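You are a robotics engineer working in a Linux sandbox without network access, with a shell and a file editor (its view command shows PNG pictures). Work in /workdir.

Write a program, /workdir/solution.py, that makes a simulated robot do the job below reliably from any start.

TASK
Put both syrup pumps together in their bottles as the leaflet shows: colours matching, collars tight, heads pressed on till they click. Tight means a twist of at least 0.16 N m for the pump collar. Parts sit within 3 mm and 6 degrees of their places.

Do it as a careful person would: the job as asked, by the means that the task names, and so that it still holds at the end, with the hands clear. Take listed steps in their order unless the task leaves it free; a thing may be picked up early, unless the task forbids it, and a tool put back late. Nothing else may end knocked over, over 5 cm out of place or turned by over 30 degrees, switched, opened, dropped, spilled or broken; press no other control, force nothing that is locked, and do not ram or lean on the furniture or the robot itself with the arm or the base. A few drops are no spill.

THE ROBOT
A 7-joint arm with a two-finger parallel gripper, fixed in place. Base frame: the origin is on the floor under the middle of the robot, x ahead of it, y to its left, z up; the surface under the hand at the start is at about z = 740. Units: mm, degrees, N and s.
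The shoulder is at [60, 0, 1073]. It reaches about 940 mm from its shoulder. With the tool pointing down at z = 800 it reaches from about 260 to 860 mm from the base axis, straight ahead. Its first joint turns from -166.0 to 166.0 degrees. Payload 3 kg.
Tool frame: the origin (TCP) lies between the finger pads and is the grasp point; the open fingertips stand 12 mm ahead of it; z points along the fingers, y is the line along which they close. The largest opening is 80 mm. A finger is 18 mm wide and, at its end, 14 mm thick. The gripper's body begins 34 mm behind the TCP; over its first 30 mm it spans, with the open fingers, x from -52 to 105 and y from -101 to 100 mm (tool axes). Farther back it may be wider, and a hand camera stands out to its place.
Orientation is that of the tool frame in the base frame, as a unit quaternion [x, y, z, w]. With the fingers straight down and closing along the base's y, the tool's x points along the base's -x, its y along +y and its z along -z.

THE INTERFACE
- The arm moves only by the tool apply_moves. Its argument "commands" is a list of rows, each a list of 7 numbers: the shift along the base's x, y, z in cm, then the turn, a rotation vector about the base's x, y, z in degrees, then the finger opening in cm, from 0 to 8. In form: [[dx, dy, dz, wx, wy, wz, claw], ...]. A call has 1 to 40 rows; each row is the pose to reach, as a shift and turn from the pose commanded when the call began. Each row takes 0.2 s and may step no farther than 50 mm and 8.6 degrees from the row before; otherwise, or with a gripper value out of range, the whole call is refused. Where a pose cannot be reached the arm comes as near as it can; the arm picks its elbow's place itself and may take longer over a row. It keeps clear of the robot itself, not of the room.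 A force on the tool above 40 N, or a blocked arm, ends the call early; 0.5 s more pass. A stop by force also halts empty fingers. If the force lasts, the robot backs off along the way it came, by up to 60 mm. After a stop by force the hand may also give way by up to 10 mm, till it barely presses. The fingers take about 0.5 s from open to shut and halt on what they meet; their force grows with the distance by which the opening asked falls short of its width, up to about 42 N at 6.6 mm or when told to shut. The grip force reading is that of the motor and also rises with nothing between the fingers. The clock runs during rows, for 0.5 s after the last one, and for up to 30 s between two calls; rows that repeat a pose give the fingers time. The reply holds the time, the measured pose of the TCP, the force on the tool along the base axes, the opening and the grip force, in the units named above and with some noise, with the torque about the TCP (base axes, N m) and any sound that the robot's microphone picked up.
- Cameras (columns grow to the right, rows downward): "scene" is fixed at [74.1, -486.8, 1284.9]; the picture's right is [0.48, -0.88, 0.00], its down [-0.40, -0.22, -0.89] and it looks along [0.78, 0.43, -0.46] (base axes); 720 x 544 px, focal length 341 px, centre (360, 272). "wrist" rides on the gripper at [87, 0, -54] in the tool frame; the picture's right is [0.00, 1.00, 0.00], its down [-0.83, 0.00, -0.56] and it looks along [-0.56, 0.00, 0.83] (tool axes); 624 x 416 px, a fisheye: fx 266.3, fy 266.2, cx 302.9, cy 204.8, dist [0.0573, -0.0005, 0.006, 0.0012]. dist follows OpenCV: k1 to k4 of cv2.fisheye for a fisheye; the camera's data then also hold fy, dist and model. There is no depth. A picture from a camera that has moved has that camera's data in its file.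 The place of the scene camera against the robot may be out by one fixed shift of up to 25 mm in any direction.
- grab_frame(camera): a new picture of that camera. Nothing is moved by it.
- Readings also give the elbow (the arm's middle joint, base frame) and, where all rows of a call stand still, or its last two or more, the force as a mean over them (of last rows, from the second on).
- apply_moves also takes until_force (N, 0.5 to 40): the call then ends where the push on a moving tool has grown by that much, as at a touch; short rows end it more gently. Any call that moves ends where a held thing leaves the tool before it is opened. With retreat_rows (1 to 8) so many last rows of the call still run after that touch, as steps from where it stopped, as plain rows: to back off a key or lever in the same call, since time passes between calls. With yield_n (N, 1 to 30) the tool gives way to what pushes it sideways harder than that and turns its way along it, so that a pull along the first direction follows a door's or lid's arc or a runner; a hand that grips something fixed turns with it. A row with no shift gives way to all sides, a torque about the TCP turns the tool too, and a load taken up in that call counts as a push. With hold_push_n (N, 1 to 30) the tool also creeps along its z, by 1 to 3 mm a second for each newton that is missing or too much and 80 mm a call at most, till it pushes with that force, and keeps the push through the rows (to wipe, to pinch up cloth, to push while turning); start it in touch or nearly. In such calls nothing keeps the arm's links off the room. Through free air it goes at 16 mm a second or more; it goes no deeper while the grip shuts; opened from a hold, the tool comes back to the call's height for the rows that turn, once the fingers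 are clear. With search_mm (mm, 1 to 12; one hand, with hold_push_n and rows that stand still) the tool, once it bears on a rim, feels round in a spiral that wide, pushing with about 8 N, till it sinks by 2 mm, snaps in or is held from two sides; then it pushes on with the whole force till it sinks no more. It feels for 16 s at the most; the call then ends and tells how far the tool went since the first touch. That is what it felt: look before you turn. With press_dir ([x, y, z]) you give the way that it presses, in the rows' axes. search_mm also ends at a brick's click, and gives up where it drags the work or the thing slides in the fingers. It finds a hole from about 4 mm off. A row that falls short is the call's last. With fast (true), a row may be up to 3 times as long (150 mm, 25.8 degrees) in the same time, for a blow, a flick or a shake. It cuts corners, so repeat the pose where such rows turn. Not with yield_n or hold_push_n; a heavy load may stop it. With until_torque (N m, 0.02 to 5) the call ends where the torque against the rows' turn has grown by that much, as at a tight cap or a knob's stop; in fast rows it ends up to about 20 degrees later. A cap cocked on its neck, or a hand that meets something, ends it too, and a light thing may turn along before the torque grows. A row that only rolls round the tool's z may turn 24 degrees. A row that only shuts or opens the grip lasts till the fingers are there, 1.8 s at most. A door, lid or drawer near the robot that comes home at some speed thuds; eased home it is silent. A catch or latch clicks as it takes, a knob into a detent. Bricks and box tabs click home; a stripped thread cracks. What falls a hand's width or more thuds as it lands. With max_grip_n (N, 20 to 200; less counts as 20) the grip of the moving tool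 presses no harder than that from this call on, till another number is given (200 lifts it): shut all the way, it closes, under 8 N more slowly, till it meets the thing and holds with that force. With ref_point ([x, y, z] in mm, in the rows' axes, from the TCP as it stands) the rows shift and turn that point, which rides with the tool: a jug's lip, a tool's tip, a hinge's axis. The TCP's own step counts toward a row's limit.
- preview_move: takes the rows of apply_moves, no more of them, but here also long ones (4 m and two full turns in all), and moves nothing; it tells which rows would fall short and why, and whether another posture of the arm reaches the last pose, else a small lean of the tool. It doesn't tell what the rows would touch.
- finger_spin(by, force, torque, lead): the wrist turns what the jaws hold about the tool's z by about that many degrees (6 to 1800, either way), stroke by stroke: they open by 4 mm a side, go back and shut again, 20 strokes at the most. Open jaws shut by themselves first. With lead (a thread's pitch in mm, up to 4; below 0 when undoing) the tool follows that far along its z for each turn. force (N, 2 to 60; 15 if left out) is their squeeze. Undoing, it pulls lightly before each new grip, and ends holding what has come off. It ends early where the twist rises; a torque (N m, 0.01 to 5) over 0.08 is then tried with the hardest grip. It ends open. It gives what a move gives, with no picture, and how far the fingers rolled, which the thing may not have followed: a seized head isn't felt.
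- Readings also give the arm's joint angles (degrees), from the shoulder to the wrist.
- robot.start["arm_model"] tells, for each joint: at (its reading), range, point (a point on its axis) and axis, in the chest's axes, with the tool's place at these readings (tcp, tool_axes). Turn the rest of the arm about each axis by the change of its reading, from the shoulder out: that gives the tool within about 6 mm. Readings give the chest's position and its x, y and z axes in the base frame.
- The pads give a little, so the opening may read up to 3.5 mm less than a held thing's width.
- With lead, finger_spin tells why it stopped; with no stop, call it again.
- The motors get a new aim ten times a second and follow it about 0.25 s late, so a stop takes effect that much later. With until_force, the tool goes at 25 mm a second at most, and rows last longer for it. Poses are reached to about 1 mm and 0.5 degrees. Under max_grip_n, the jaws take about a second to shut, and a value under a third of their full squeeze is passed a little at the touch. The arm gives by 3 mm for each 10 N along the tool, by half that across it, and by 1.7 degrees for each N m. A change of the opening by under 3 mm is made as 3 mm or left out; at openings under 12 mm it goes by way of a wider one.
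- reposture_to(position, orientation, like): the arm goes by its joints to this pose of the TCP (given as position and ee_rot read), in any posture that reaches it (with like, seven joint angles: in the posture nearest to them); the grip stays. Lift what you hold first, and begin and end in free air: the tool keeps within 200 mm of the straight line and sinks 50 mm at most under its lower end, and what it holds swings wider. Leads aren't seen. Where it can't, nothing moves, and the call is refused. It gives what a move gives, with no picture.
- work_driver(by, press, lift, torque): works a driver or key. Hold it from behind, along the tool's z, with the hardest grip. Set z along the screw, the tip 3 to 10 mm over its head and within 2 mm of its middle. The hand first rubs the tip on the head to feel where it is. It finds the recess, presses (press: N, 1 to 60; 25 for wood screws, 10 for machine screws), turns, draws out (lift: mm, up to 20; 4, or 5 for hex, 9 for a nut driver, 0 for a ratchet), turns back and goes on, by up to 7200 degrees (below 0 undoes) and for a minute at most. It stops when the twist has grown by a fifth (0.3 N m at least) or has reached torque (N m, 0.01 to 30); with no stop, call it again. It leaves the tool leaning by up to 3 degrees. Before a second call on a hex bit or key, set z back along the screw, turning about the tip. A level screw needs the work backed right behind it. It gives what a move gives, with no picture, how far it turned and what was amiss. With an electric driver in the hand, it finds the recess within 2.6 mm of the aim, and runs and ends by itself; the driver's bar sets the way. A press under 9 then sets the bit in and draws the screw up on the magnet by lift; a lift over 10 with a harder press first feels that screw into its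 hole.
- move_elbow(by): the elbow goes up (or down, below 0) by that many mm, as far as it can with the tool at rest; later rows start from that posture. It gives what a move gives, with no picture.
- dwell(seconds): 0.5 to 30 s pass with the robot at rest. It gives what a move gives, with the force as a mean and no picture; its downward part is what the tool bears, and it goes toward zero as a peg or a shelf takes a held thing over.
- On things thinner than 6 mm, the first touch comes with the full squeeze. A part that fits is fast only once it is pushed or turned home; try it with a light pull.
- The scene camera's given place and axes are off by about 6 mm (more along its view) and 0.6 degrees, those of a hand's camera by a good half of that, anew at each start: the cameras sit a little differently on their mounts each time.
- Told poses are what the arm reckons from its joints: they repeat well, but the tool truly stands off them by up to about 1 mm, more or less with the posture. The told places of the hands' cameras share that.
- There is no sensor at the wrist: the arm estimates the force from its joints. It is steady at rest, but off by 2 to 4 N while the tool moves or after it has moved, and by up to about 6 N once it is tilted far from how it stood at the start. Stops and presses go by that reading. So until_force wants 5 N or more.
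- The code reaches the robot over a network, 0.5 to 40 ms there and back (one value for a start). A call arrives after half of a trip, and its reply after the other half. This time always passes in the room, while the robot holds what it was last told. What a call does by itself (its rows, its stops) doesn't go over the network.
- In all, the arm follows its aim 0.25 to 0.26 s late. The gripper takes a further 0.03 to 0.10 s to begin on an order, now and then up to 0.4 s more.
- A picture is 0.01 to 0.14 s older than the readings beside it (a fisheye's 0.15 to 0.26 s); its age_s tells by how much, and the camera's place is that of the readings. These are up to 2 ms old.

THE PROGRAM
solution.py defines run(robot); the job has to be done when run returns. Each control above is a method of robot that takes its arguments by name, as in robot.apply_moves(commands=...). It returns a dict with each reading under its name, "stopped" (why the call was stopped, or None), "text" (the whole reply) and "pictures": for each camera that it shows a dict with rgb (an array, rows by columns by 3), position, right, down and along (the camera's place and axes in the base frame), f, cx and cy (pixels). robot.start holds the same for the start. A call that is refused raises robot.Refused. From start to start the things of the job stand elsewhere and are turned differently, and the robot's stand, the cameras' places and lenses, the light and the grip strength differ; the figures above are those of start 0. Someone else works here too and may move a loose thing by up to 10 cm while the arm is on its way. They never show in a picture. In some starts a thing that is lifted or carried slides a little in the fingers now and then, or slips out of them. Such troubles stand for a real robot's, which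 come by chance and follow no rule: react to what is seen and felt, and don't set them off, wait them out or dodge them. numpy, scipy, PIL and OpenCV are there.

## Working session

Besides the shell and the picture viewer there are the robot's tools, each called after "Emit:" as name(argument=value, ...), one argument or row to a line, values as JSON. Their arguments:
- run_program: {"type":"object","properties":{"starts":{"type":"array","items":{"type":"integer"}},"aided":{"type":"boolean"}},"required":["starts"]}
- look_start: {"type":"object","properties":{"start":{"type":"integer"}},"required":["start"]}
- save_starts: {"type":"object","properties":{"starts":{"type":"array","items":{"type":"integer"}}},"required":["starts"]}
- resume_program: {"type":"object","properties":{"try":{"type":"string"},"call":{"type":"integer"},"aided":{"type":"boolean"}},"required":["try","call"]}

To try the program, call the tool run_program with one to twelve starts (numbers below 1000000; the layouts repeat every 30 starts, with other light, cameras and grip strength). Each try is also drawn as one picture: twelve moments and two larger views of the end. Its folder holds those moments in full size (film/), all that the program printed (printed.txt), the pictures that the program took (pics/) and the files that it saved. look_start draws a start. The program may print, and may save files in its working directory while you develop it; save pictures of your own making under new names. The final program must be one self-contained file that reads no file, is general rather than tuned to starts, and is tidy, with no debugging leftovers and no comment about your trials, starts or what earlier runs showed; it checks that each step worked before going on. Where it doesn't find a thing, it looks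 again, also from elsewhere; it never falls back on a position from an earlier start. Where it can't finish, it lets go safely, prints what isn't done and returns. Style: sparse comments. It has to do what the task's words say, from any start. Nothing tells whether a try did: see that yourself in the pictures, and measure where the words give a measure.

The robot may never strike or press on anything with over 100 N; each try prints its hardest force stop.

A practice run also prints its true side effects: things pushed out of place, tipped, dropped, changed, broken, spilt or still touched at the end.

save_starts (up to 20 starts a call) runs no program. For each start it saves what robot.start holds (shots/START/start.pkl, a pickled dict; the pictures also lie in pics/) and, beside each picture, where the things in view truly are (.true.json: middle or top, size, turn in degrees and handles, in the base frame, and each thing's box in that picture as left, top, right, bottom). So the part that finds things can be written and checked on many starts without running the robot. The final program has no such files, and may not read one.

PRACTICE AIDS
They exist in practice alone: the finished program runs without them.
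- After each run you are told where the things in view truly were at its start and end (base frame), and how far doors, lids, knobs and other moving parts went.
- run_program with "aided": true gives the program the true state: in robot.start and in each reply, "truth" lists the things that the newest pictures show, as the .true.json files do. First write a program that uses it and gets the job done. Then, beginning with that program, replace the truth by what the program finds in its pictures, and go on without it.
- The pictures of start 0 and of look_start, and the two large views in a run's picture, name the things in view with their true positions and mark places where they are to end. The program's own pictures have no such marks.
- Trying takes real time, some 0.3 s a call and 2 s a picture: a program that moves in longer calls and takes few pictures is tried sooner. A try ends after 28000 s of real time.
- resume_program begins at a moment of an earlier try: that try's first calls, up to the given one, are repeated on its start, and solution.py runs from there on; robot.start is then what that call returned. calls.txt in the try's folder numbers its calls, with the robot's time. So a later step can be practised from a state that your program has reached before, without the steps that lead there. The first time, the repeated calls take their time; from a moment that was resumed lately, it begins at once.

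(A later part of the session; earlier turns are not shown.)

```bash
cd /workdir && cat dev/f_job.py
```

```text
# ---------------------------------------------------------------- job

STEPS = list(itertools.product(("barrel", "spring", "plunger", "collar", "head"), ("red", "green")))
TWIST = 0.25
WANTED = [("head", "red"), ("head", "green"), ("collar", None), ("barrel", None), ("plunger", "red"),
          ("plunger", "green"), ("spring", None)]


class Scout:
    """Looks about and keeps the room up to date."""

    def __init__(self, arm):
        self.arm, self.room, self.shoulder = arm, arm.room, arm.kin.shoulder * [1, 1, 0]
        self.mount, self.gains = np.zeros(6), np.ones(3)

    def look(self):
        arm = self.arm
        time.sleep(0.15)
        reply = arm.robot.grab_frame(camera="wrist")
        view = View(reply["pictures"]["wrist"], arm.pos, arm.rot, arm.width, self.mount, self.gains)
        log_view(view, reply)
        return view

    def look_from(self, pos, rot, cost):
        """A list with the picture from the best of some tool poses, empty if none of them can be reached."""
        arm = self.arm
        cost = cost + posture_cost(self.room, pos, rot, arm.q)
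        for i in np.argsort(cost)[:min(120, np.isfinite(cost).sum())]:
            pose = pos[i][None], rot[i][None], max(arm.width, arm.opening)
            if self.room.hand_gap(*pose, held=arm.held) > 15 and self.room.height(*pose, arm.held) > 35:
                try:
                    arm.travel(pos[i], rot[i])
                except Unreachable:
                    continue
                return [self.look()]
        return []

    def look_down(self, radius, azimuth):
        """A picture from high over the table."""
        pull, sink = grid([0, 40, 80], [0, 30])
        rot = np.tile(about_z(azimuth) @ about_y(15) @ DOWN, (len(pull), 1, 1))
        eye = self.shoulder + (radius + np.sign(400 - radius) * pull)[:, None] * level(azimuth)
        eye[:, 2] = 1225 - radius / 10 - sink
        return self.look_from(eye - rot @ CAMERA, rot, (pull + sink) / 20)

    def look_round(self, centre, heights):
        """Pictures to all sides from over a place."""
        out, views = (np.array([*centre[:2], 0]) - self.shoulder), []
        swings = np.array([-95.0, -10, 75, 160])
        for swing, height in zip(swings if self.arm.q[6] > -35 else swings[::-1], heights):
            pull, rise = grid([0, 50, 100, 160, 230], [0, 40, 80, 130])
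            pos = self.shoulder + out - pull[:, None] * unit(out) + (height + rise)[:, None] * UP
            rot = np.tile(about_z(heading(out) + swing) @ DOWN, (len(pos), 1, 1))
            views += self.look_from(pos, rot, (pull + rise) / 30)
        return views

    def look_at(self, part, earlier=()):
        """A close picture of a part, from another side than the earlier ones."""
        azimuth, dip, aside, distance = grid(np.arange(0, 360, 20.0), (45.0, 55, 65, 75), (0, -12), (140, 180))
        sight = level(azimuth) * np.cos(np.radians(dip))[:, None] - np.sin(np.radians(dip))[:, None] * UP
        eyes = part.middle - (distance + 25 * (part.kind == "barrel"))[:, None] * sight
        rot = about_z(azimuth) @ about_y(dip + aside - 56) @ DOWN
        cost = 6 * hidden_share(part, eyes, self.room.besides(part)) + np.abs(dip - 50) / 15 - aside / 30 + distance / 30
        for view in earlier:
            cost += 3 * np.cos(np.radians(azimuth - heading(part.middle - view.eye))) ** 2
        return self.look_from(eyes - rot @ CAMERA, rot, cost)

    def overview(self):
        """Finds the stand, the tray, the board and the leaflet."""
        room, views, bottles = self.room, [], None
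        side = 1 if self.arm.q[0] > 0 else -1
        for radius, azimuths in ((250, (35, 0, -35)), (480, (-60, -20, 20, 60))):
            for azimuth in azimuths:
                views += self.look_down(radius, side * azimuth)
            if not room.stacks and views:
                pixels = np.concatenate([view.rgb[view.clear()] for view in views]) + 5.0
                self.gains[:] = np.median(pixels[:, 1:2] / pixels, 0)
            bottles = views and find_stand(views, self.shoulder + [450, 0, 0], 750)
            if bottles:
                break
        else:
            raise Lost("the bottles are not to be seen")
        centre = stand_pose(bottles)[0]
        for offsets in ((-30, 0, 30), (55, 15, -15, -55)):
            for offset in offsets:
                views += self.look_down(540, heading(centre - self.shoulder[:2]) + side * offset)
            if not room.stacks:
                bottles = calibrate(views, bottles)
            tray, board = find_slab(views, "blue", TRAY, centre), find_slab(views, "wood", BOARD, centre)
            board = board and fit_board(nearest_views(views, board.at(0, 0, BOARD), 3), board)
            leaflet = board and find_leaflet(views, board, centre)
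            if tray and leaflet:
                room.tray, room.leaflet = tray, leaflet
                room.set_board(board)
                room.set_stand(fit_stand(views, bottles, 4))
                return views
        raise Lost("the tray, the board or the leaflet is not to be seen")

    def survey(self):
        room, first = self.room, not self.room.stacks
        room.loose = []
        for _ in range(2):
            views = self.overview()
            near = self.look_round(stand_pose(room.bottles)[0], (920, 960, 920, 960))
            both = near + nearest_views(views, room.bottles[0].pos, 3)
            bottles = calibrate(both, room.bottles) if first else fit_stand(both, room.bottles, 3)
            log("mount", self.mount * 10, support(bottles, near))
            if len(near) > 2 and support(bottles, near)[0] > (0.5 if first else 0.3):
                break
        else:
            raise Lost("the bottles do not show clearly")
        room.set_stand(bottles)
        for view in views:
            view.maps.clear()
        views = views[-3:] + near + self.look_round(room.board.centre, [900] * 4)
        room.set_board(fit_board(views[-4:], room.board, (0,)) or room.board)
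        self.take_stock(views)
        log_room(self)

    def missing(self, kind, colour):
        return (1 if colour else 2) - sum(t.kind == kind and t.colour == colour for t in self.room.things)

    def expected(self, kind, colour):
        slab = self.room.tray if kind in ("collar", "head") else self.room.board
        return self.room.last_seen.get((kind, colour), slab.centre)

    def take_stock(self, views, wanted=WANTED, centre=None, half=320):
        """Looks in the pictures for the parts that are missing; what is doubtful gets a closer look."""
        for kind, colour in wanted:
            if self.missing(kind, colour) <= 0:
                continue
            hunt, tried = Hunt(self.room, views, kind, colour), []
            for place in hunt.places(self.expected(kind, colour) if centre is None else centre, half):
                if self.missing(kind, colour) <= 0 or len(tried) >= 3:
                    break
                if any(norm(t.skin() - place).min() < 8 for t in self.room.loose) or any(norm(p - place) < 20 for p in tried):
                    continue
                mark, part = hunt.judge(place)
                if 0.6 < mark < 1.35:
                    tried.append(place)
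                    mark, part = self.study(part)
                self.note(mark, part)

    def note(self, mark, part):
        if mark > 1.0:
            log("found", part, part.middle, part.axis * 10, "%.2f" % mark, truth_of(part))
            self.room.loose.append(part)

    def study(self, part):
        """A mark for the part and its pose, from two close pictures."""
        self.room.loose.append(part)
        try:
            views = self.look_at(part)
            views += self.look_at(part, views)
        finally:
            self.room.loose.remove(part)
        return Hunt(self.room, views, part.kind, part.colour).judge(part.at(SPOTS[part.kind][1]))

    def parts(self, kind, colour):
        """The loose parts of a kind; if none is known, it is looked for near and far."""
        room = self.room
        around = [self.expected(kind, colour), None, room.board.centre, room.tray.centre, room.plate.centre]
        around += [room.board.at(x, y, 0.0) for x in (-160, 160) for y in (-160, 160)]
        for centre in around:
            found = [t for t in room.loose if t.kind == kind and t.colour == colour]
            if found:
                return found
            if centre is None:
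                self.take_stock(self.overview(), [(kind, colour)], half=700)
            else:
                self.take_stock(self.look_round(centre, [910] * 4), [(kind, colour)], centre)
        raise Lost(f"the {Thing(kind, UP, None, colour)} is not to be found")


class Job:
    def __init__(self, robot):
        self.room = Room(robot.start)
        self.robot, self.arm = robot, Arm(robot, self.room)
        self.scout = Scout(self.arm)
        self.source = None

    def choose(self, kind, colour):
        """The best grasp on a part for this bottle; a part that lies badly is first laid elsewhere."""
        room, bottle = self.room, self.room.stacks[colour][0]
        for _ in range(3):
            parts = self.scout.parts(kind, colour if kind in ("plunger", "head") else None)
            for skip in ((), list(room.loose)):
                options = list(filter(None, (best_grasp(room, part, bottle, self.arm.q, skip) for part in parts)))
                if options:
                    return min(options, key=lambda grasp: grasp.cost)
                move = next(filter(None, (best_move(room, part, bottle, self.arm.q, skip) for part in parts)), None)
                if move:
                    log("  MOVE", move[0].pos, move[0].width, move[1].pos)
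                    self.take(move[0])
                    self.lift()
                    self.lay_down(move[1])
                    break
            else:
                break
        for part in parts:
            room.forget(part)
        raise Trouble(f"there is no way to take the {kind}")

    def take(self, grasp):
        """Closes the fingers on a part, after a last look at it."""
        arm, room, part = self.arm, self.room, grasp.part
        arm.opening = grasp.opening
        arm.travel(grasp.pos - RUN_IN * grasp.rot[:, 2], grasp.rot)
        view, others = self.scout.look(), room.besides(part)
        spin = 4 * (part.kind == "head" or abs(part.axis[2]) < 0.7)
        seen = adjust(part, [view], (2.5, 2.5, 0.3), (0.3, 0.3, spin), others, reaches=(5, 3, 2, 1.5, 1))
        share, shown = support([seen], [view], others)
        log("  before grasp", seen.middle - part.middle, turn_of(seen.rot @ part.rot.T), "%.2f %.2f" % (share, shown), truth_of(seen))
        if (shown > 0.25 and share < 0.3) or norm(seen.middle - part.middle) > 5:
            room.forget(part)
            raise Trouble(f"the {part} is no longer where it was")
        swing, height = about_z(turn_of(seen.rot @ part.rot.T)[2]), (grasp.pos - part.pos) @ part.axis
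        pos, rot = grasp.pos + (seen.at(height) - part.at(height)) * [1, 1, 0], swing @ grasp.rot
        room.forget(part)
        arm.line(pos - 32 * rot[:, 2], rot)
        if arm.line(pos, rot, step=3, until_force=9) and norm(arm.pos - pos) > 2.5:
            raise Trouble(f"the fingers met something beside the {part}")
        held = in_tool(seen, arm.pos, arm.rot)
        arm.fingers(0)
        log("  held", held.pos, held.axis * 10, arm.width)
        if abs(arm.width + 1.2 - grasp.width) > 2:
            raise Trouble(f"the fingers missed the {part}")
        # the fingers centre the part and square it
        axis = unit(held.axis * [1, 0, 1])
        held = held.carried(0, turn(np.degrees(np.cross(held.axis, axis))), held.at(height))
        arm.held, arm.grip = held.moved(held.pos * [1, 0, 1]), arm.width
        self.source = Grasp(seen, pos, rot, grasp.width, grasp.opening)

    def lift(self):
        if self.arm.shift(70 * UP, step=25):
            self.arm.rows([self.arm.aim] * 2)
            raise Trouble(f"the {self.arm.held} did not come up freely")

    def let_go(self, opening):
        arm = self.arm
        if arm.reply["stopped"] and arm.force[2] > 4:
            arm.shift(0.6 * UP)
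        arm.held = None
        arm.fingers(opening)
        arm.shift(-RUN_IN * arm.rot[:, 2], step=20)

    def lay_down(self, end):
        """Puts the part in the fingers on the table and looks how it has come to rest."""
        arm = self.arm
        arm.travel(end.pos + 45 * UP, end.rot)
        arm.line(end.pos + 14 * UP, step=5, until_force=8)
        arm.line(end.pos, step=2, until_force=7)
        self.let_go(end.opening)
        self.room.forget(end.part)
        self.scout.note(*self.scout.study(end.part))

    def see_held(self, view, doubt):
        """Measures how the part sits in the fingers; it may have slid."""
        part = self.arm.held.carried(view.pos, view.rot)

        def measure(guess, slack):
            seen = adjust(guess, [view], (slack, 0.2, slack), (0.3, slack, 0.3 + 4 * (part.kind == "head")),
                          axes=view.rot, pivot=view.pos, reaches=(5, 3, 2, 1.5, 1))
            return support([seen], [view])[0], seen

        share, seen = measure(part, 1.0)
        log("  in hand", (seen.pos - part.pos) @ view.rot, turn_of(view.rot.T @ seen.rot @ part.rot.T @ view.rot), "%.2f" % share, truth_of(seen))
        if doubt or share < 0.5 or norm(seen.middle - part.middle) > 1.5:
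            for x, z, lean in itertools.product((0, -5, 5), (0, 6, 12, -6), (0, -10, 10)):
                found = measure(part.carried(view.rot @ [x, 0, z], turn(lean * view.rot[:, 1]), view.pos), 4.0)
                if found[0] > share + 0.04:
                    share, seen = found
            log("  SLID?", (seen.pos - part.pos) @ view.rot, turn_of(view.rot.T @ seen.rot @ part.rot.T @ view.rot), "%.2f" % share, truth_of(seen))
        self.arm.held = in_tool(seen, view.pos, view.rot)
        return seen

    def see_stack(self, view, colour, held):
        """Measures where the bottle stands, close up."""
        room, stack = self.room, self.room.stacks[colour]
        shown = [t for t in stack if t.kind in ("bottle", "barrel", "collar")]
        others = [t for t in room.besides(*shown) if t.kind != "spring"] + [held]
        seen = fit([view], lambda x: [t.carried([*x, 0], np.eye(3)) for t in shown], (1.5, 1.5), others, (4, 2.5, 1.5, 1))
        share, visible = support(seen, [view], others)
        log("  stack", seen[0].pos - stack[0].pos, "%.2f %.2f" % (share, visible))
        if visible > 0.15 and share < 0.3:
            raise Moved("the bottles are no longer where they were")
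        return seen[0].pos if visible > 0.15 else stack[0].pos

    def tool_for(self, spot, height, bottle):
        """The tool pose that holds the part upright over a spot, a head with its spout the right way."""
        held, rot = self.arm.held, self.arm.aim[1]
        rot = turn(np.degrees(np.cross(rot @ held.axis, UP))) @ rot
        if held.kind == "head":
            rot = about_z(heading(bottle.rot[:, 0]) - heading(rot @ held.rot[:, 0])) @ rot
        return np.array([*spot[:2], height]) - rot @ held.pos, rot

    def held_height(self):
        return (self.arm.pos + self.arm.rot @ self.arm.held.pos)[2]

    def lower(self, spot, bottle):
        """Lowers the part into its place by feel; tells whether it went in."""
        arm, (home, catch, _, low) = self.arm, PLACES[self.arm.held.kind]
        heights = np.arange(home - 1.0, low)
        pos, rot = self.tool_for(spot, 0, bottle)
        gaps = self.room.hand_gap(pos + np.outer(heights, UP), np.tile(rot, (len(heights), 1, 1)), wide_open(arm.held))
        deepest = min(low - 2, heights[gaps < 2.5].max(initial=home - 2) + 1)
        arm.line(pos + self.held_height() * UP, rot)
        for height, step in ((925 if arm.held.kind == "barrel" else catch + 5, 5), (deepest, 2)):
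            if height < self.held_height() and arm.line(pos + height * UP, rot, step=step, until_force=7):
                break
        log("  lowered to", self.held_height(), arm.force, arm.width)
        if self.held_height() >= low:
            arm.rows([arm.aim] * 5, hold_push_n=8, search_mm=5, press_dir=[0, 0, -1])
            log("  SEARCH", self.held_height(), arm.pos - pos, arm.reply["text"][-250:])
        return self.held_height() < low

    def insert(self, colour):
        """Brings the part in the fingers to where it may be let go, screwed or pressed."""
        arm, bottle, high = self.arm, self.room.stacks[colour][0], PLACES[self.arm.held.kind][2]
        rots, costs = placings(self.room, arm.held, bottle, arm.q)
        if not np.isfinite(costs.min()):
            raise Trouble(f"the {arm.held} cannot be brought over the bottle")
        rot = rots[costs.argmin()]
        arm.travel(np.array([*bottle.pos[:2], high]) - rot @ arm.held.pos, rot)
        for attempt in range(3):
            view = self.scout.look()
            spot = self.see_stack(view, colour, self.see_held(view, attempt > 0))
            if self.held_height() < high - 4:
                arm.shift((high - self.held_height()) * UP)
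            if self.lower(spot, bottle):
                return
            arm.shift((high - self.held_height()) * UP, step=10)
        raise Trouble(f"the {arm.held} does not go in")

    def spin(self, by, **options):
        arm = self.arm
        stopped = arm.read(self.robot.finger_spin(by=by, force=20, lead=3 * float(np.sign(by)), **options))
        arm.opening = arm.width
        log("  spin", stopped, arm.pos, arm.width, arm.reply["clock"], arm.reply["text"][-200:])
        return "torque asked" in (stopped or "")

    def press(self):
        arm, clicked = self.arm, False
        for _ in range(10):
            arm.rows([(arm.aim[0] - 1.5 * k * UP, arm.aim[1]) for k in (1, 2, 2)], pressing=True)
            clicked = "snap" in arm.reply["text"] or "click" in arm.reply["text"]
            if clicked or arm.force[2] > 30 or arm.reply["stopped"]:
                break
        log("  pressed", self.held_height(), arm.force, clicked)
        arm.rows([(arm.pos + 0.3 * UP, arm.aim[1])] * 2)
        return clicked

    def seat(self):
        """Screws or presses the part if it needs that, and lets go; tells whether it is fast."""
        arm, part, fast = self.arm, self.arm.held, True
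        if part.kind == "collar":
            fast = angle_between(arm.rot[:, 2], -UP) < 2.5 and norm(part.pos[:2]) < 2.5 and \
                any(self.spin(360, torque=TWIST) for _ in range(5))
        if part.kind == "head":
            fast = self.press()
        self.let_go(wide_open(part))
        return fast

    def inspect(self, home):
        """Where a part sits on its bottle, if it is to be seen there."""
        view, others = self.scout.look(), [t for t in self.room.things if t.kind != "spring"]
        turns = {"plunger": (3, 3, 0), "head": (1, 1, 6)}.get(home.kind, (0.5, 0.5, 0))
        best = (0.35, None)
        for rise in (0, 6, 12, 19, 26, 34, 42):
            seen = adjust(home.carried(rise * UP, np.eye(3)), [view], (0.5, 0.5, 3), turns, others, pivot=home.pos)
            share, visible = support([seen], [view], others)
            log("  inspect", home, seen.pos - home.pos, turn_of(seen.rot @ home.rot.T), "%.2f %.2f" % (share, visible), truth_of(seen) if not rise else "")
            best = max(best, (share, seen), key=lambda f: f[0])
            if share > 0.6:
                break
        return best[1]

    def fit(self, kind, colour):
        arm, room = self.arm, self.room
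        self.take(self.choose(kind, colour))
        bottle = room.stacks[colour][0]
        home = Thing(kind, [*bottle.pos[:2], PLACES[kind][0]], bottle.rot, arm.held.colour)
        self.lift()
        try:
            self.insert(colour)
            fast = self.seat()
        except Dropped:
            if norm((arm.pos - bottle.pos)[:2]) > 50:
                raise
            fast = False
            self.let_go(wide_open(home))
        for _ in range(4):
            seen = self.inspect(home)
            if seen is None and kind == "spring" and fast:
                seen = home
            if seen is None:
                room.forget(home)
                raise Trouble(f"the {home} is not on its bottle")
            askew = kind == "head" and abs(turn_of(seen.rot @ home.rot.T)[2]) > 4
            if abs(seen.pos - home.pos)[2] < 2.2 and not askew and (fast or kind not in ("collar", "head")):
                room.stacks[colour].append(home)
                return
            log("  MEND")
            fast = self.mend(seen, bottle, fast)
        raise Lost(f"the {home} does not sit right")

    def mend(self, part, bottle, tight):
        """Takes a part that does not sit right once more and seats it again."""
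        grasp = best_grasp(self.room, part, bottle, self.arm.q)
        if grasp is None:
            raise Lost(f"the {part} cannot be set right")
        self.room.loose.append(part)
        self.take(grasp)
        if part.kind == "collar" and tight:
            self.spin(-500)
        elif part.kind != "collar":
            self.lower(bottle.pos, bottle)
        return self.seat()

    def recover(self):
        """Frees the hand: a part that it still holds goes back to where it came from."""
        arm = self.arm
        with contextlib.suppress(Dropped):
            if arm.held is not None:
                self.lay_down(self.source)
                return
        arm.fingers(min(80, max(arm.width, arm.opening) + 8))
        arm.shift(-RUN_IN * arm.rot[:, 2] if self.room.gap(arm.q[None], arm.opening)[0] < 15 else 5 * UP, step=15)

    def work(self):
        self.arm.line([*self.arm.pos[:2], max(self.arm.pos[2], 1130)])
        self.scout.survey()
        for kind, colour in STEPS:
            for _ in range(6):
                log("##", kind, colour, self.arm.reply["clock"], "call", CALLS[0])
                try:
                    self.fit(kind, colour)
                    break
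                except Lost:
                    raise
                except Trouble as trouble:
                    log("TROUBLE", trouble)
                    self.recover()
                    if isinstance(trouble, Moved):
                        self.scout.survey()
            else:
                raise Lost(f"the {kind} for the {colour} bottle could not be fitted")


def run(robot):
    job = Job(robot)
    try:
        job.work()
    except (Trouble, robot.Refused) as trouble:
        fitted = {(t.kind, colour) for colour, stack in job.room.stacks.items() for t in stack}
        left = ", ".join(f"{kind} ({colour} bottle)" for kind, colour in STEPS if (kind, colour) not in fitted)
        print(f"Stopped because {trouble}. Not done: {left}.")
        with contextlib.suppress(Trouble, robot.Refused):
            job.recover()
    with contextlib.suppress(Trouble, robot.Refused):
        job.arm.shift(50 * UP)
```

```bash
cd /workdir && cat dev/c_arm.py
```

```text
# ---------------------------------------------------------------- arm

class Kinematics:
    def __init__(self, start):
        model, axes = start["arm_model"], np.array(start["chest axes"])
        self.at, self.limits = np.array(model["at"]), np.array(model["range"])
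        self.points = start["chest position"] + np.array(model["point"]) @ axes
        self.axes = unit(np.array(model["axis"]) @ axes)
        self.tcp = start["chest position"] + np.array(model["tcp"]) @ axes
        self.rot = Rotation.from_matrix((np.array(model["tool_axes"]) @ axes).T).as_matrix()
        self.shoulder = self.points[0]

    def forward(self, q):
        """Tool positions and rotations, joint points and joint axes for rows of joint angles."""
        rot, shift = np.tile(np.eye(3), (len(q), 1, 1)), np.zeros((len(q), 3))
        points, axes = [], []
        for point, axis, angle in zip(self.points, self.axes, (q - self.at).T):
            points.append(rot @ point + shift)
            axes.append(rot @ axis)
            rot = rot @ turn(angle[:, None] * axis)
            shift = points[-1] - rot @ point
        return rot @ self.tcp + shift, rot @ self.rot, np.stack(points, 1), np.stack(axes, 1)

    def toward(self, q, pos, rot):
        """How far the tool misses some poses, the Jacobians and their inverses."""
        p, r, points, axes = self.forward(q)
        miss = np.hstack([(pos - p) / 300, np.radians(turn_of(rot @ r.transpose(0, 2, 1)))])
        jac = np.concatenate([np.cross(axes, p[:, None] - points) / 300, axes], 2)
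        return miss, jac, jac @ np.linalg.inv(jac.transpose(0, 2, 1) @ jac + 2e-4 * np.eye(6))

    def spare(self, q):
        return np.minimum(q - self.limits[:, 0], self.limits[:, 1] - q).min(1)

    def solve(self, pos, rot, roll=None):
        """Elbow-up joint angles, and the degrees that they have to spare (below 0: out of reach)."""
        q = np.tile([0.0, 20, 0, 100, 0, 60, 0], (len(pos), 1))
        q[:, 0] = heading(pos - 150 * rot[:, :, 2] - self.shoulder)
        low, high = self.limits.T.copy()
        low[3], low[6], high[6] = 30, -1e3, 1e3
        q[:, 6] = turn_of(self.forward(q)[1].transpose(0, 2, 1) @ rot)[:, 2]
        for step in range(28):
            miss, jac, inverse = self.toward(q, pos, rot)
            wish = np.zeros_like(q)
            if step < 20:
                wish[:, 2] = -0.5 * q[:, 2]
                wish = np.radians(wish + np.maximum(low + 15 - q, 0) - np.maximum(q - high + 15, 0))
            miss_left = miss - (wish[:, None] @ jac)[:, 0]
            change = np.degrees((inverse @ miss_left[..., None])[..., 0] + wish)
            q = np.clip(q + change / np.maximum(1, np.abs(change).max(1, keepdims=True) / 20), low, high)
        roll = self.limits[6].mean() if roll is None else roll
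        q[:, 6] = roll + wrap(q[:, 6] - roll)
        return q, np.where(norm(miss) < 0.002, np.minimum(self.spare(q), q[:, 3] - 30), -1.0)

    def drift(self, q, pos, rot):
        """The postures that the arm takes by itself along a row of poses."""
        postures = [q]
        for p, r in zip(pos, rot):
            miss, _, inverse = self.toward(postures[-1][None], p, r)
            postures.append(postures[-1] + np.degrees(inverse[0] @ miss[0]))
        return np.array(postures[1:])


def hand_boxes(opening, camera=True, fingers=True):
    """Centres and half sizes of boxes round the hand in the tool frame, with room to spare."""
    w = opening / 2
    boxes = [(-25, 25, -105, 105, -60, -31), (-35, 35, -108, 108, -130, -52)]
    if camera:
        boxes += [(-56, -20, -22, 22, -95, -42), (72, 116, -19, 19, -90, -43), (25, 90, -12, 12, -104, -62)]
    if fingers:
        for a, b, z0, z1, x in ((w, w + 15, -9, 12.5, 10), (w + 8, w + 22, -17, -7, 11), (w + 3, w + 29, -34, -16, 12)):
            boxes += [(-x, x, a, b, z0, z1), (-x, x, -b, -a, z0, z1)]
    boxes = np.array(boxes, float).reshape(-1, 3, 2)
    return boxes.mean(2), (boxes[..., 1] - boxes[..., 0]) / 2


def box_gap(cloud, pos, rot, centres, halves, far):
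    """Per tool pose, the distance of boxes that ride on the tool from a cloud of points."""
    low, high = (centres - halves).min(0) - far, (centres + halves).max(0) + far
    reach = norm(np.maximum(-low, high))
    cloud = cloud[((cloud > pos.min(0) - reach) & (cloud < pos.max(0) + reach)).all(1)]
    cloud = np.vstack([cloud, [0, 0, 0]]).astype(np.float32)[None]
    centres, halves = (v.T[..., None].astype(np.float32) for v in (centres, halves))
    gap = np.full(len(pos), far)
    for i, (p, r) in enumerate(zip(pos, rot)):
        near = cv2.transform(cloud, np.column_stack([r.T, -p @ r]))
        x, y, z = np.abs(near[cv2.inRange(near, low, high) > 0].T.copy()[:, None] - centres) - halves
        gap[i] = np.maximum(np.maximum(x, y), z).min(initial=far)
    return gap


class Room:
    """What stands on the table, for keeping clear of it."""

    def __init__(self, start):
        self.kin, self.lens = Kinematics(start), np.array(start["pictures"]["scene"]["position"])
        self.board = self.tray = self.plate = self.leaflet = None
        self.stacks, self.holders, self.loose, self.last_seen = {}, [], [], {}

    @property
    def slabs(self):
        return [slab for slab in (self.plate, self.tray, self.board) if slab is not None]

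    @property
    def things(self):
        return [t for stack in self.stacks.values() for t in stack] + self.holders + self.loose

    @property
    def bottles(self):
        return [stack[0] for stack in self.stacks.values()]

    def set_stand(self, bottles):
        """Puts the bottles in new places; what is fitted in them goes along."""
        for new in bottles:
            old, *fitted = self.stacks.get(new.colour, [new])
            fitted = [t.carried(new.pos - old.pos, new.rot @ old.rot.T, old.pos) for t in fitted]
            self.stacks[new.colour] = [new, *fitted]
        self.plate = Slab(*stand_pose(bottles), (240, 120), TRAY)

    def set_board(self, board):
        self.board, self.holders = board, holders(board)

    def forget(self, part):
        self.loose = [t for t in self.loose if t is not part]
        self.last_seen[part.kind, part.colour] = part.middle

    def besides(self, *things):
        return [t for t in self.things if t not in things]

    def floor(self, points, margin=0.0):
        z = np.full(points.shape[:-1], TABLE)
        for slab in self.slabs:
            z = np.where(slab.outside(points) < margin, slab.top, z)
        return z

    def points(self, skip=()):
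        parts = [t.skin() for t in self.besides(*skip)] + [self.lens + 25 * np.vstack([np.eye(3), -np.eye(3)])]
        if self.leaflet is not None:
            parts += [leaflet_skin(self.leaflet), self.tray.rim(4) + 9 * UP, self.board.rim(4)]
        return np.concatenate(parts)

    def height(self, pos, rot, opening, held=None):
        """Per pose, how high the hand and its load are over the table."""
        centres, halves = hand_boxes(opening)
        corners = (centres[:, None] + halves[:, None] * list(itertools.product((-1, 1), repeat=3))).reshape(-1, 3)
        if held is not None:
            corners = np.vstack([corners, held.skin()[::7]])
        corners = corners @ rot.transpose(0, 2, 1) + pos[:, None]
        return (corners[..., 2] - self.floor(corners, 1.0)).min(1)

    def hand_gap(self, pos, rot, opening, skip=(), held=None, far=30.0):
        """Per pose, the distance of the hand and its load from all things."""
        centres, halves = hand_boxes(opening)
        if held is not None:
            size = 45 if held.kind == "head" else held.shape.radius
            centres = np.vstack([centres, held.at(np.linspace(held.shape.low, held.shape.high, 7))])
            halves = np.vstack([halves, np.full((7, 3), size)])
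        return box_gap(self.points(skip), pos, rot, centres, halves, far)

    def arm_gap(self, q):
        """Per posture, the distance of wrist and forearm from all things and the table."""
        pos, rot, joints, axes = self.kin.forward(q)
        wrist, elbow, z = joints[:, 5], joints[:, 3], rot[:, :, 2]
        back = axes[:, 4] * np.sign(((elbow - wrist) * axes[:, 4]).sum(1, keepdims=True))
        balls = [(pos - 140 * z, 56), (pos - 200 * z, 56), (pos - 245 * z, 52), (pos + rot @ [-45, -45, -140], 40)]
        balls += [(wrist + t * back, 60) for t in (0, 190, 250, 310)]
        for side in (-1, 1):
            balls += [(wrist + 75 * side * axes[:, 5] + t * back, r) for t, r in ((0, 58), (70, 50), (130, 50))]
            balls += [(elbow + 52 * side * axes[:, 3], 62), ((elbow + wrist + 310 * back) / 2 + 30 * side * axes[:, 3], 60)]
        cloud = self.points()
        cloud = cloud[cloud[:, 2] > 790][::2]
        gaps = []
        for centre, radius in balls:
            squares = (centre ** 2).sum(1)[:, None] + (cloud ** 2).sum(1) - 2 * centre @ cloud.T
            gaps.append(np.minimum(np.sqrt(np.abs(squares.min(1))), centre[:, 2] - 780) - radius)
        return np.min(gaps, 0)

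    def gap(self, q, opening, held=None):
        pos, rot = self.kin.forward(q)[:2]
        return np.min([self.hand_gap(pos, rot, opening, held=held), self.height(pos, rot, opening, held),
                       self.arm_gap(q)], 0)

    def route(self, start, goal, opening, held=None):
        """Joint angles along a free way between two postures."""
        ends = np.array([start, goal])
        pos, rot = self.kin.forward(ends)[:2]
        end_gap = self.gap(ends, opening, held)
        stops = [[start], [goal]]
        for side in (0, 1):
            inward = unit((self.kin.shoulder - pos[side]) * [1, 1, 0])
            rise, pull = grid([60, 130, 220, 320], [0, 40, 100])
            q, spare = self.kin.solve(pos[side] + rise[:, None] * UP + pull[:, None] * inward,
                                      np.tile(rot[side], (len(rise), 1, 1)), ends[side, 6])
            for h in np.unique(rise):
                stops[side] += list(q[(rise == h) & (spare > 2)][:1])
        for i, j in sorted(itertools.product(range(len(stops[0])), range(len(stops[1]))), key=sum):
            knots = stops[0][:i + 1] + stops[1][j::-1]
            path = np.vstack([np.linspace(a, b, int((np.abs(b - a) / [2, 2, 3, 2, 5, 4, 6]).max()) + 2)[1:]
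                              for a, b in zip(knots, knots[1:])])
            away = norm(self.kin.forward(path)[0][:, None] - pos)
            need = np.minimum(24, (end_gap + 0.15 * away).min(1)) - 3
            if (self.gap(path, opening, held) >= need).all():
                return path
        raise Unreachable("no free way for the arm")


class Arm:
    def __init__(self, robot, room):
        self.robot, self.room, self.kin = robot, room, room.kin
        self.held = self.grip = None
        self.read(robot.start)
        self.opening = min(80.0, self.width)

    def read(self, reply):
        self.reply = reply
        self.pos = np.array(reply["position"], float)
        self.rot = Rotation.from_quat(reply["ee_rot"]).as_matrix()
        self.aim = self.pos, self.rot
        self.q = np.array(reply["joint angles"], float)
        self.force = np.array(reply.get("mean force", reply["contact_force"]), float)
        self.width = reply["width"]
        if self.held is not None and self.width < min(self.grip - 3, 5):
            part, self.held = self.held.carried(self.pos, self.rot), None
            log("DROP", reply["stopped"], self.pos, self.width)
            self.room.last_seen[part.kind, part.colour] = part.middle
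            raise Dropped(f"the {part} slipped out")
        return reply["stopped"]

    def rows(self, poses, pressing=False, **options):
        """Runs one row for each pose; tells why they were stopped, if they were."""
        p0, r0 = self.aim
        commands = [[*map(float, (p - p0) / 10), *map(float, turn_of(r @ r0.T)), self.opening / 10] for p, r in poses]
        stopped = self.read(self.robot.apply_moves(commands=commands, **options))
        p, r = poses[-1]
        if not stopped and (pressing or norm(self.pos - p) < 2):
            # the commanded pose is not told, so its estimate is drawn toward the measured one
            trust = 0 if pressing else 0.25
            self.aim = p + trust * (self.pos - p), turn(trust * turn_of(self.rot @ r.T)) @ r
        log("  rows", len(poses), options or "", self.pos, "off", self.pos - p, "F", self.force, "w", self.width, "t", self.reply["clock"], (stopped or "")[:90], self.reply.get("heard", ""))
        return stopped

    def follow(self, poses, step=45.0, **options):
        """Moves through the poses and rests at the last."""
        fine, (p0, r0) = [], self.aim
        for p1, r1 in poses:
            swing = turn_of(r1 @ r0.T)
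            n = int(max(norm(p1 - p0) / step, norm(swing) / 8) * 4) + 1
            fine += [(p0 + (p1 - p0) * k / n, turn(swing * k / n) @ r0) for k in range(1, n + 1)]
            p0, r0 = p1, r1
        batch = []
        for pose, after in zip(fine, fine[1:] + [None]):
            p0, r0 = batch[-1] if batch else self.aim
            if after and norm(after[0] - p0) < step and norm(turn_of(after[1] @ r0.T)) < 8:
                continue
            batch.append(pose)
            if after is None or len(batch) >= 38 or norm(turn_of(pose[1] @ self.aim[1].T)) > 165:
                stopped = self.rows(batch if after else batch + [pose], **options)
                if stopped or norm(self.pos - pose[0]) > 12:
                    return stopped or "fell short"
                batch = []
        return None

    def line(self, pos, rot=None, **options):
        return self.follow([(np.array(pos, float), self.aim[1] if rot is None else rot)], **options)

    def shift(self, by, **options):
        return self.line(self.aim[0] + by, **options)

    def travel(self, pos, rot):
        """Goes to a pose by a free way; where the elbow would stray, it is set right in free air."""
        room, kin = self.room, self.kin
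        goal, spare = kin.solve(pos[None], rot[None])
        if spare[0] < 0:
            raise Unreachable("a place is out of reach")
        here, spare = kin.solve(self.pos[None], self.rot[None], self.q[6])
        width = self.opening if self.held is None else self.width
        path = room.route(here[0] if spare[0] > 0 else self.q, goal[0], width, self.held)
        while len(path):
            ps, rs = kin.forward(path)[:2]
            ps[-1], rs[-1] = pos, rot
            real, cut = kin.drift(self.q, ps, rs), len(path)
            astray = (room.arm_gap(real) < np.minimum(room.arm_gap(path), 45) - 7) | (kin.spare(real) < 2)
            astray |= np.abs(real - path)[:, 2] > 30
            if astray.any():
                free = np.flatnonzero(room.gap(path, width, self.held) > 20)
                cut = free[free <= astray.argmax()].max(initial=free.min(initial=cut))
            stopped = self.follow(list(zip(ps, rs))[:cut + 1])
            if stopped:
                self.rows([self.aim] * 2)
                raise Moved(f"the arm was held up ({stopped})")
            log("  travel planned", path[min(cut, len(path) - 1)].round(), "got", self.q.round(), "gap", room.arm_gap(self.q[None]))
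            if cut < len(path):
                self.set_posture(path[cut])
            path = path[cut + 1:]
        if norm(self.pos - pos) > 1.5:
            self.line(pos, rot)
        if norm(self.pos - pos) > 5 or norm(turn_of(rot @ self.rot.T)) > 3:
            raise Trouble("the arm fell short")

    def set_posture(self, q):
        pos, rot = self.aim
        with contextlib.suppress(self.robot.Refused):
            self.read(self.robot.reposture_to(position=pos.tolist(), like=q.tolist(),
                                              orientation=Rotation.from_matrix(rot).as_quat().tolist()))
        log("  posture", self.q.round(), self.pos - pos, self.reply["clock"], self.reply["stopped"])

    def fingers(self, opening, **options):
        self.opening = float(opening)
        return self.rows([self.aim] * 2, **options)
```

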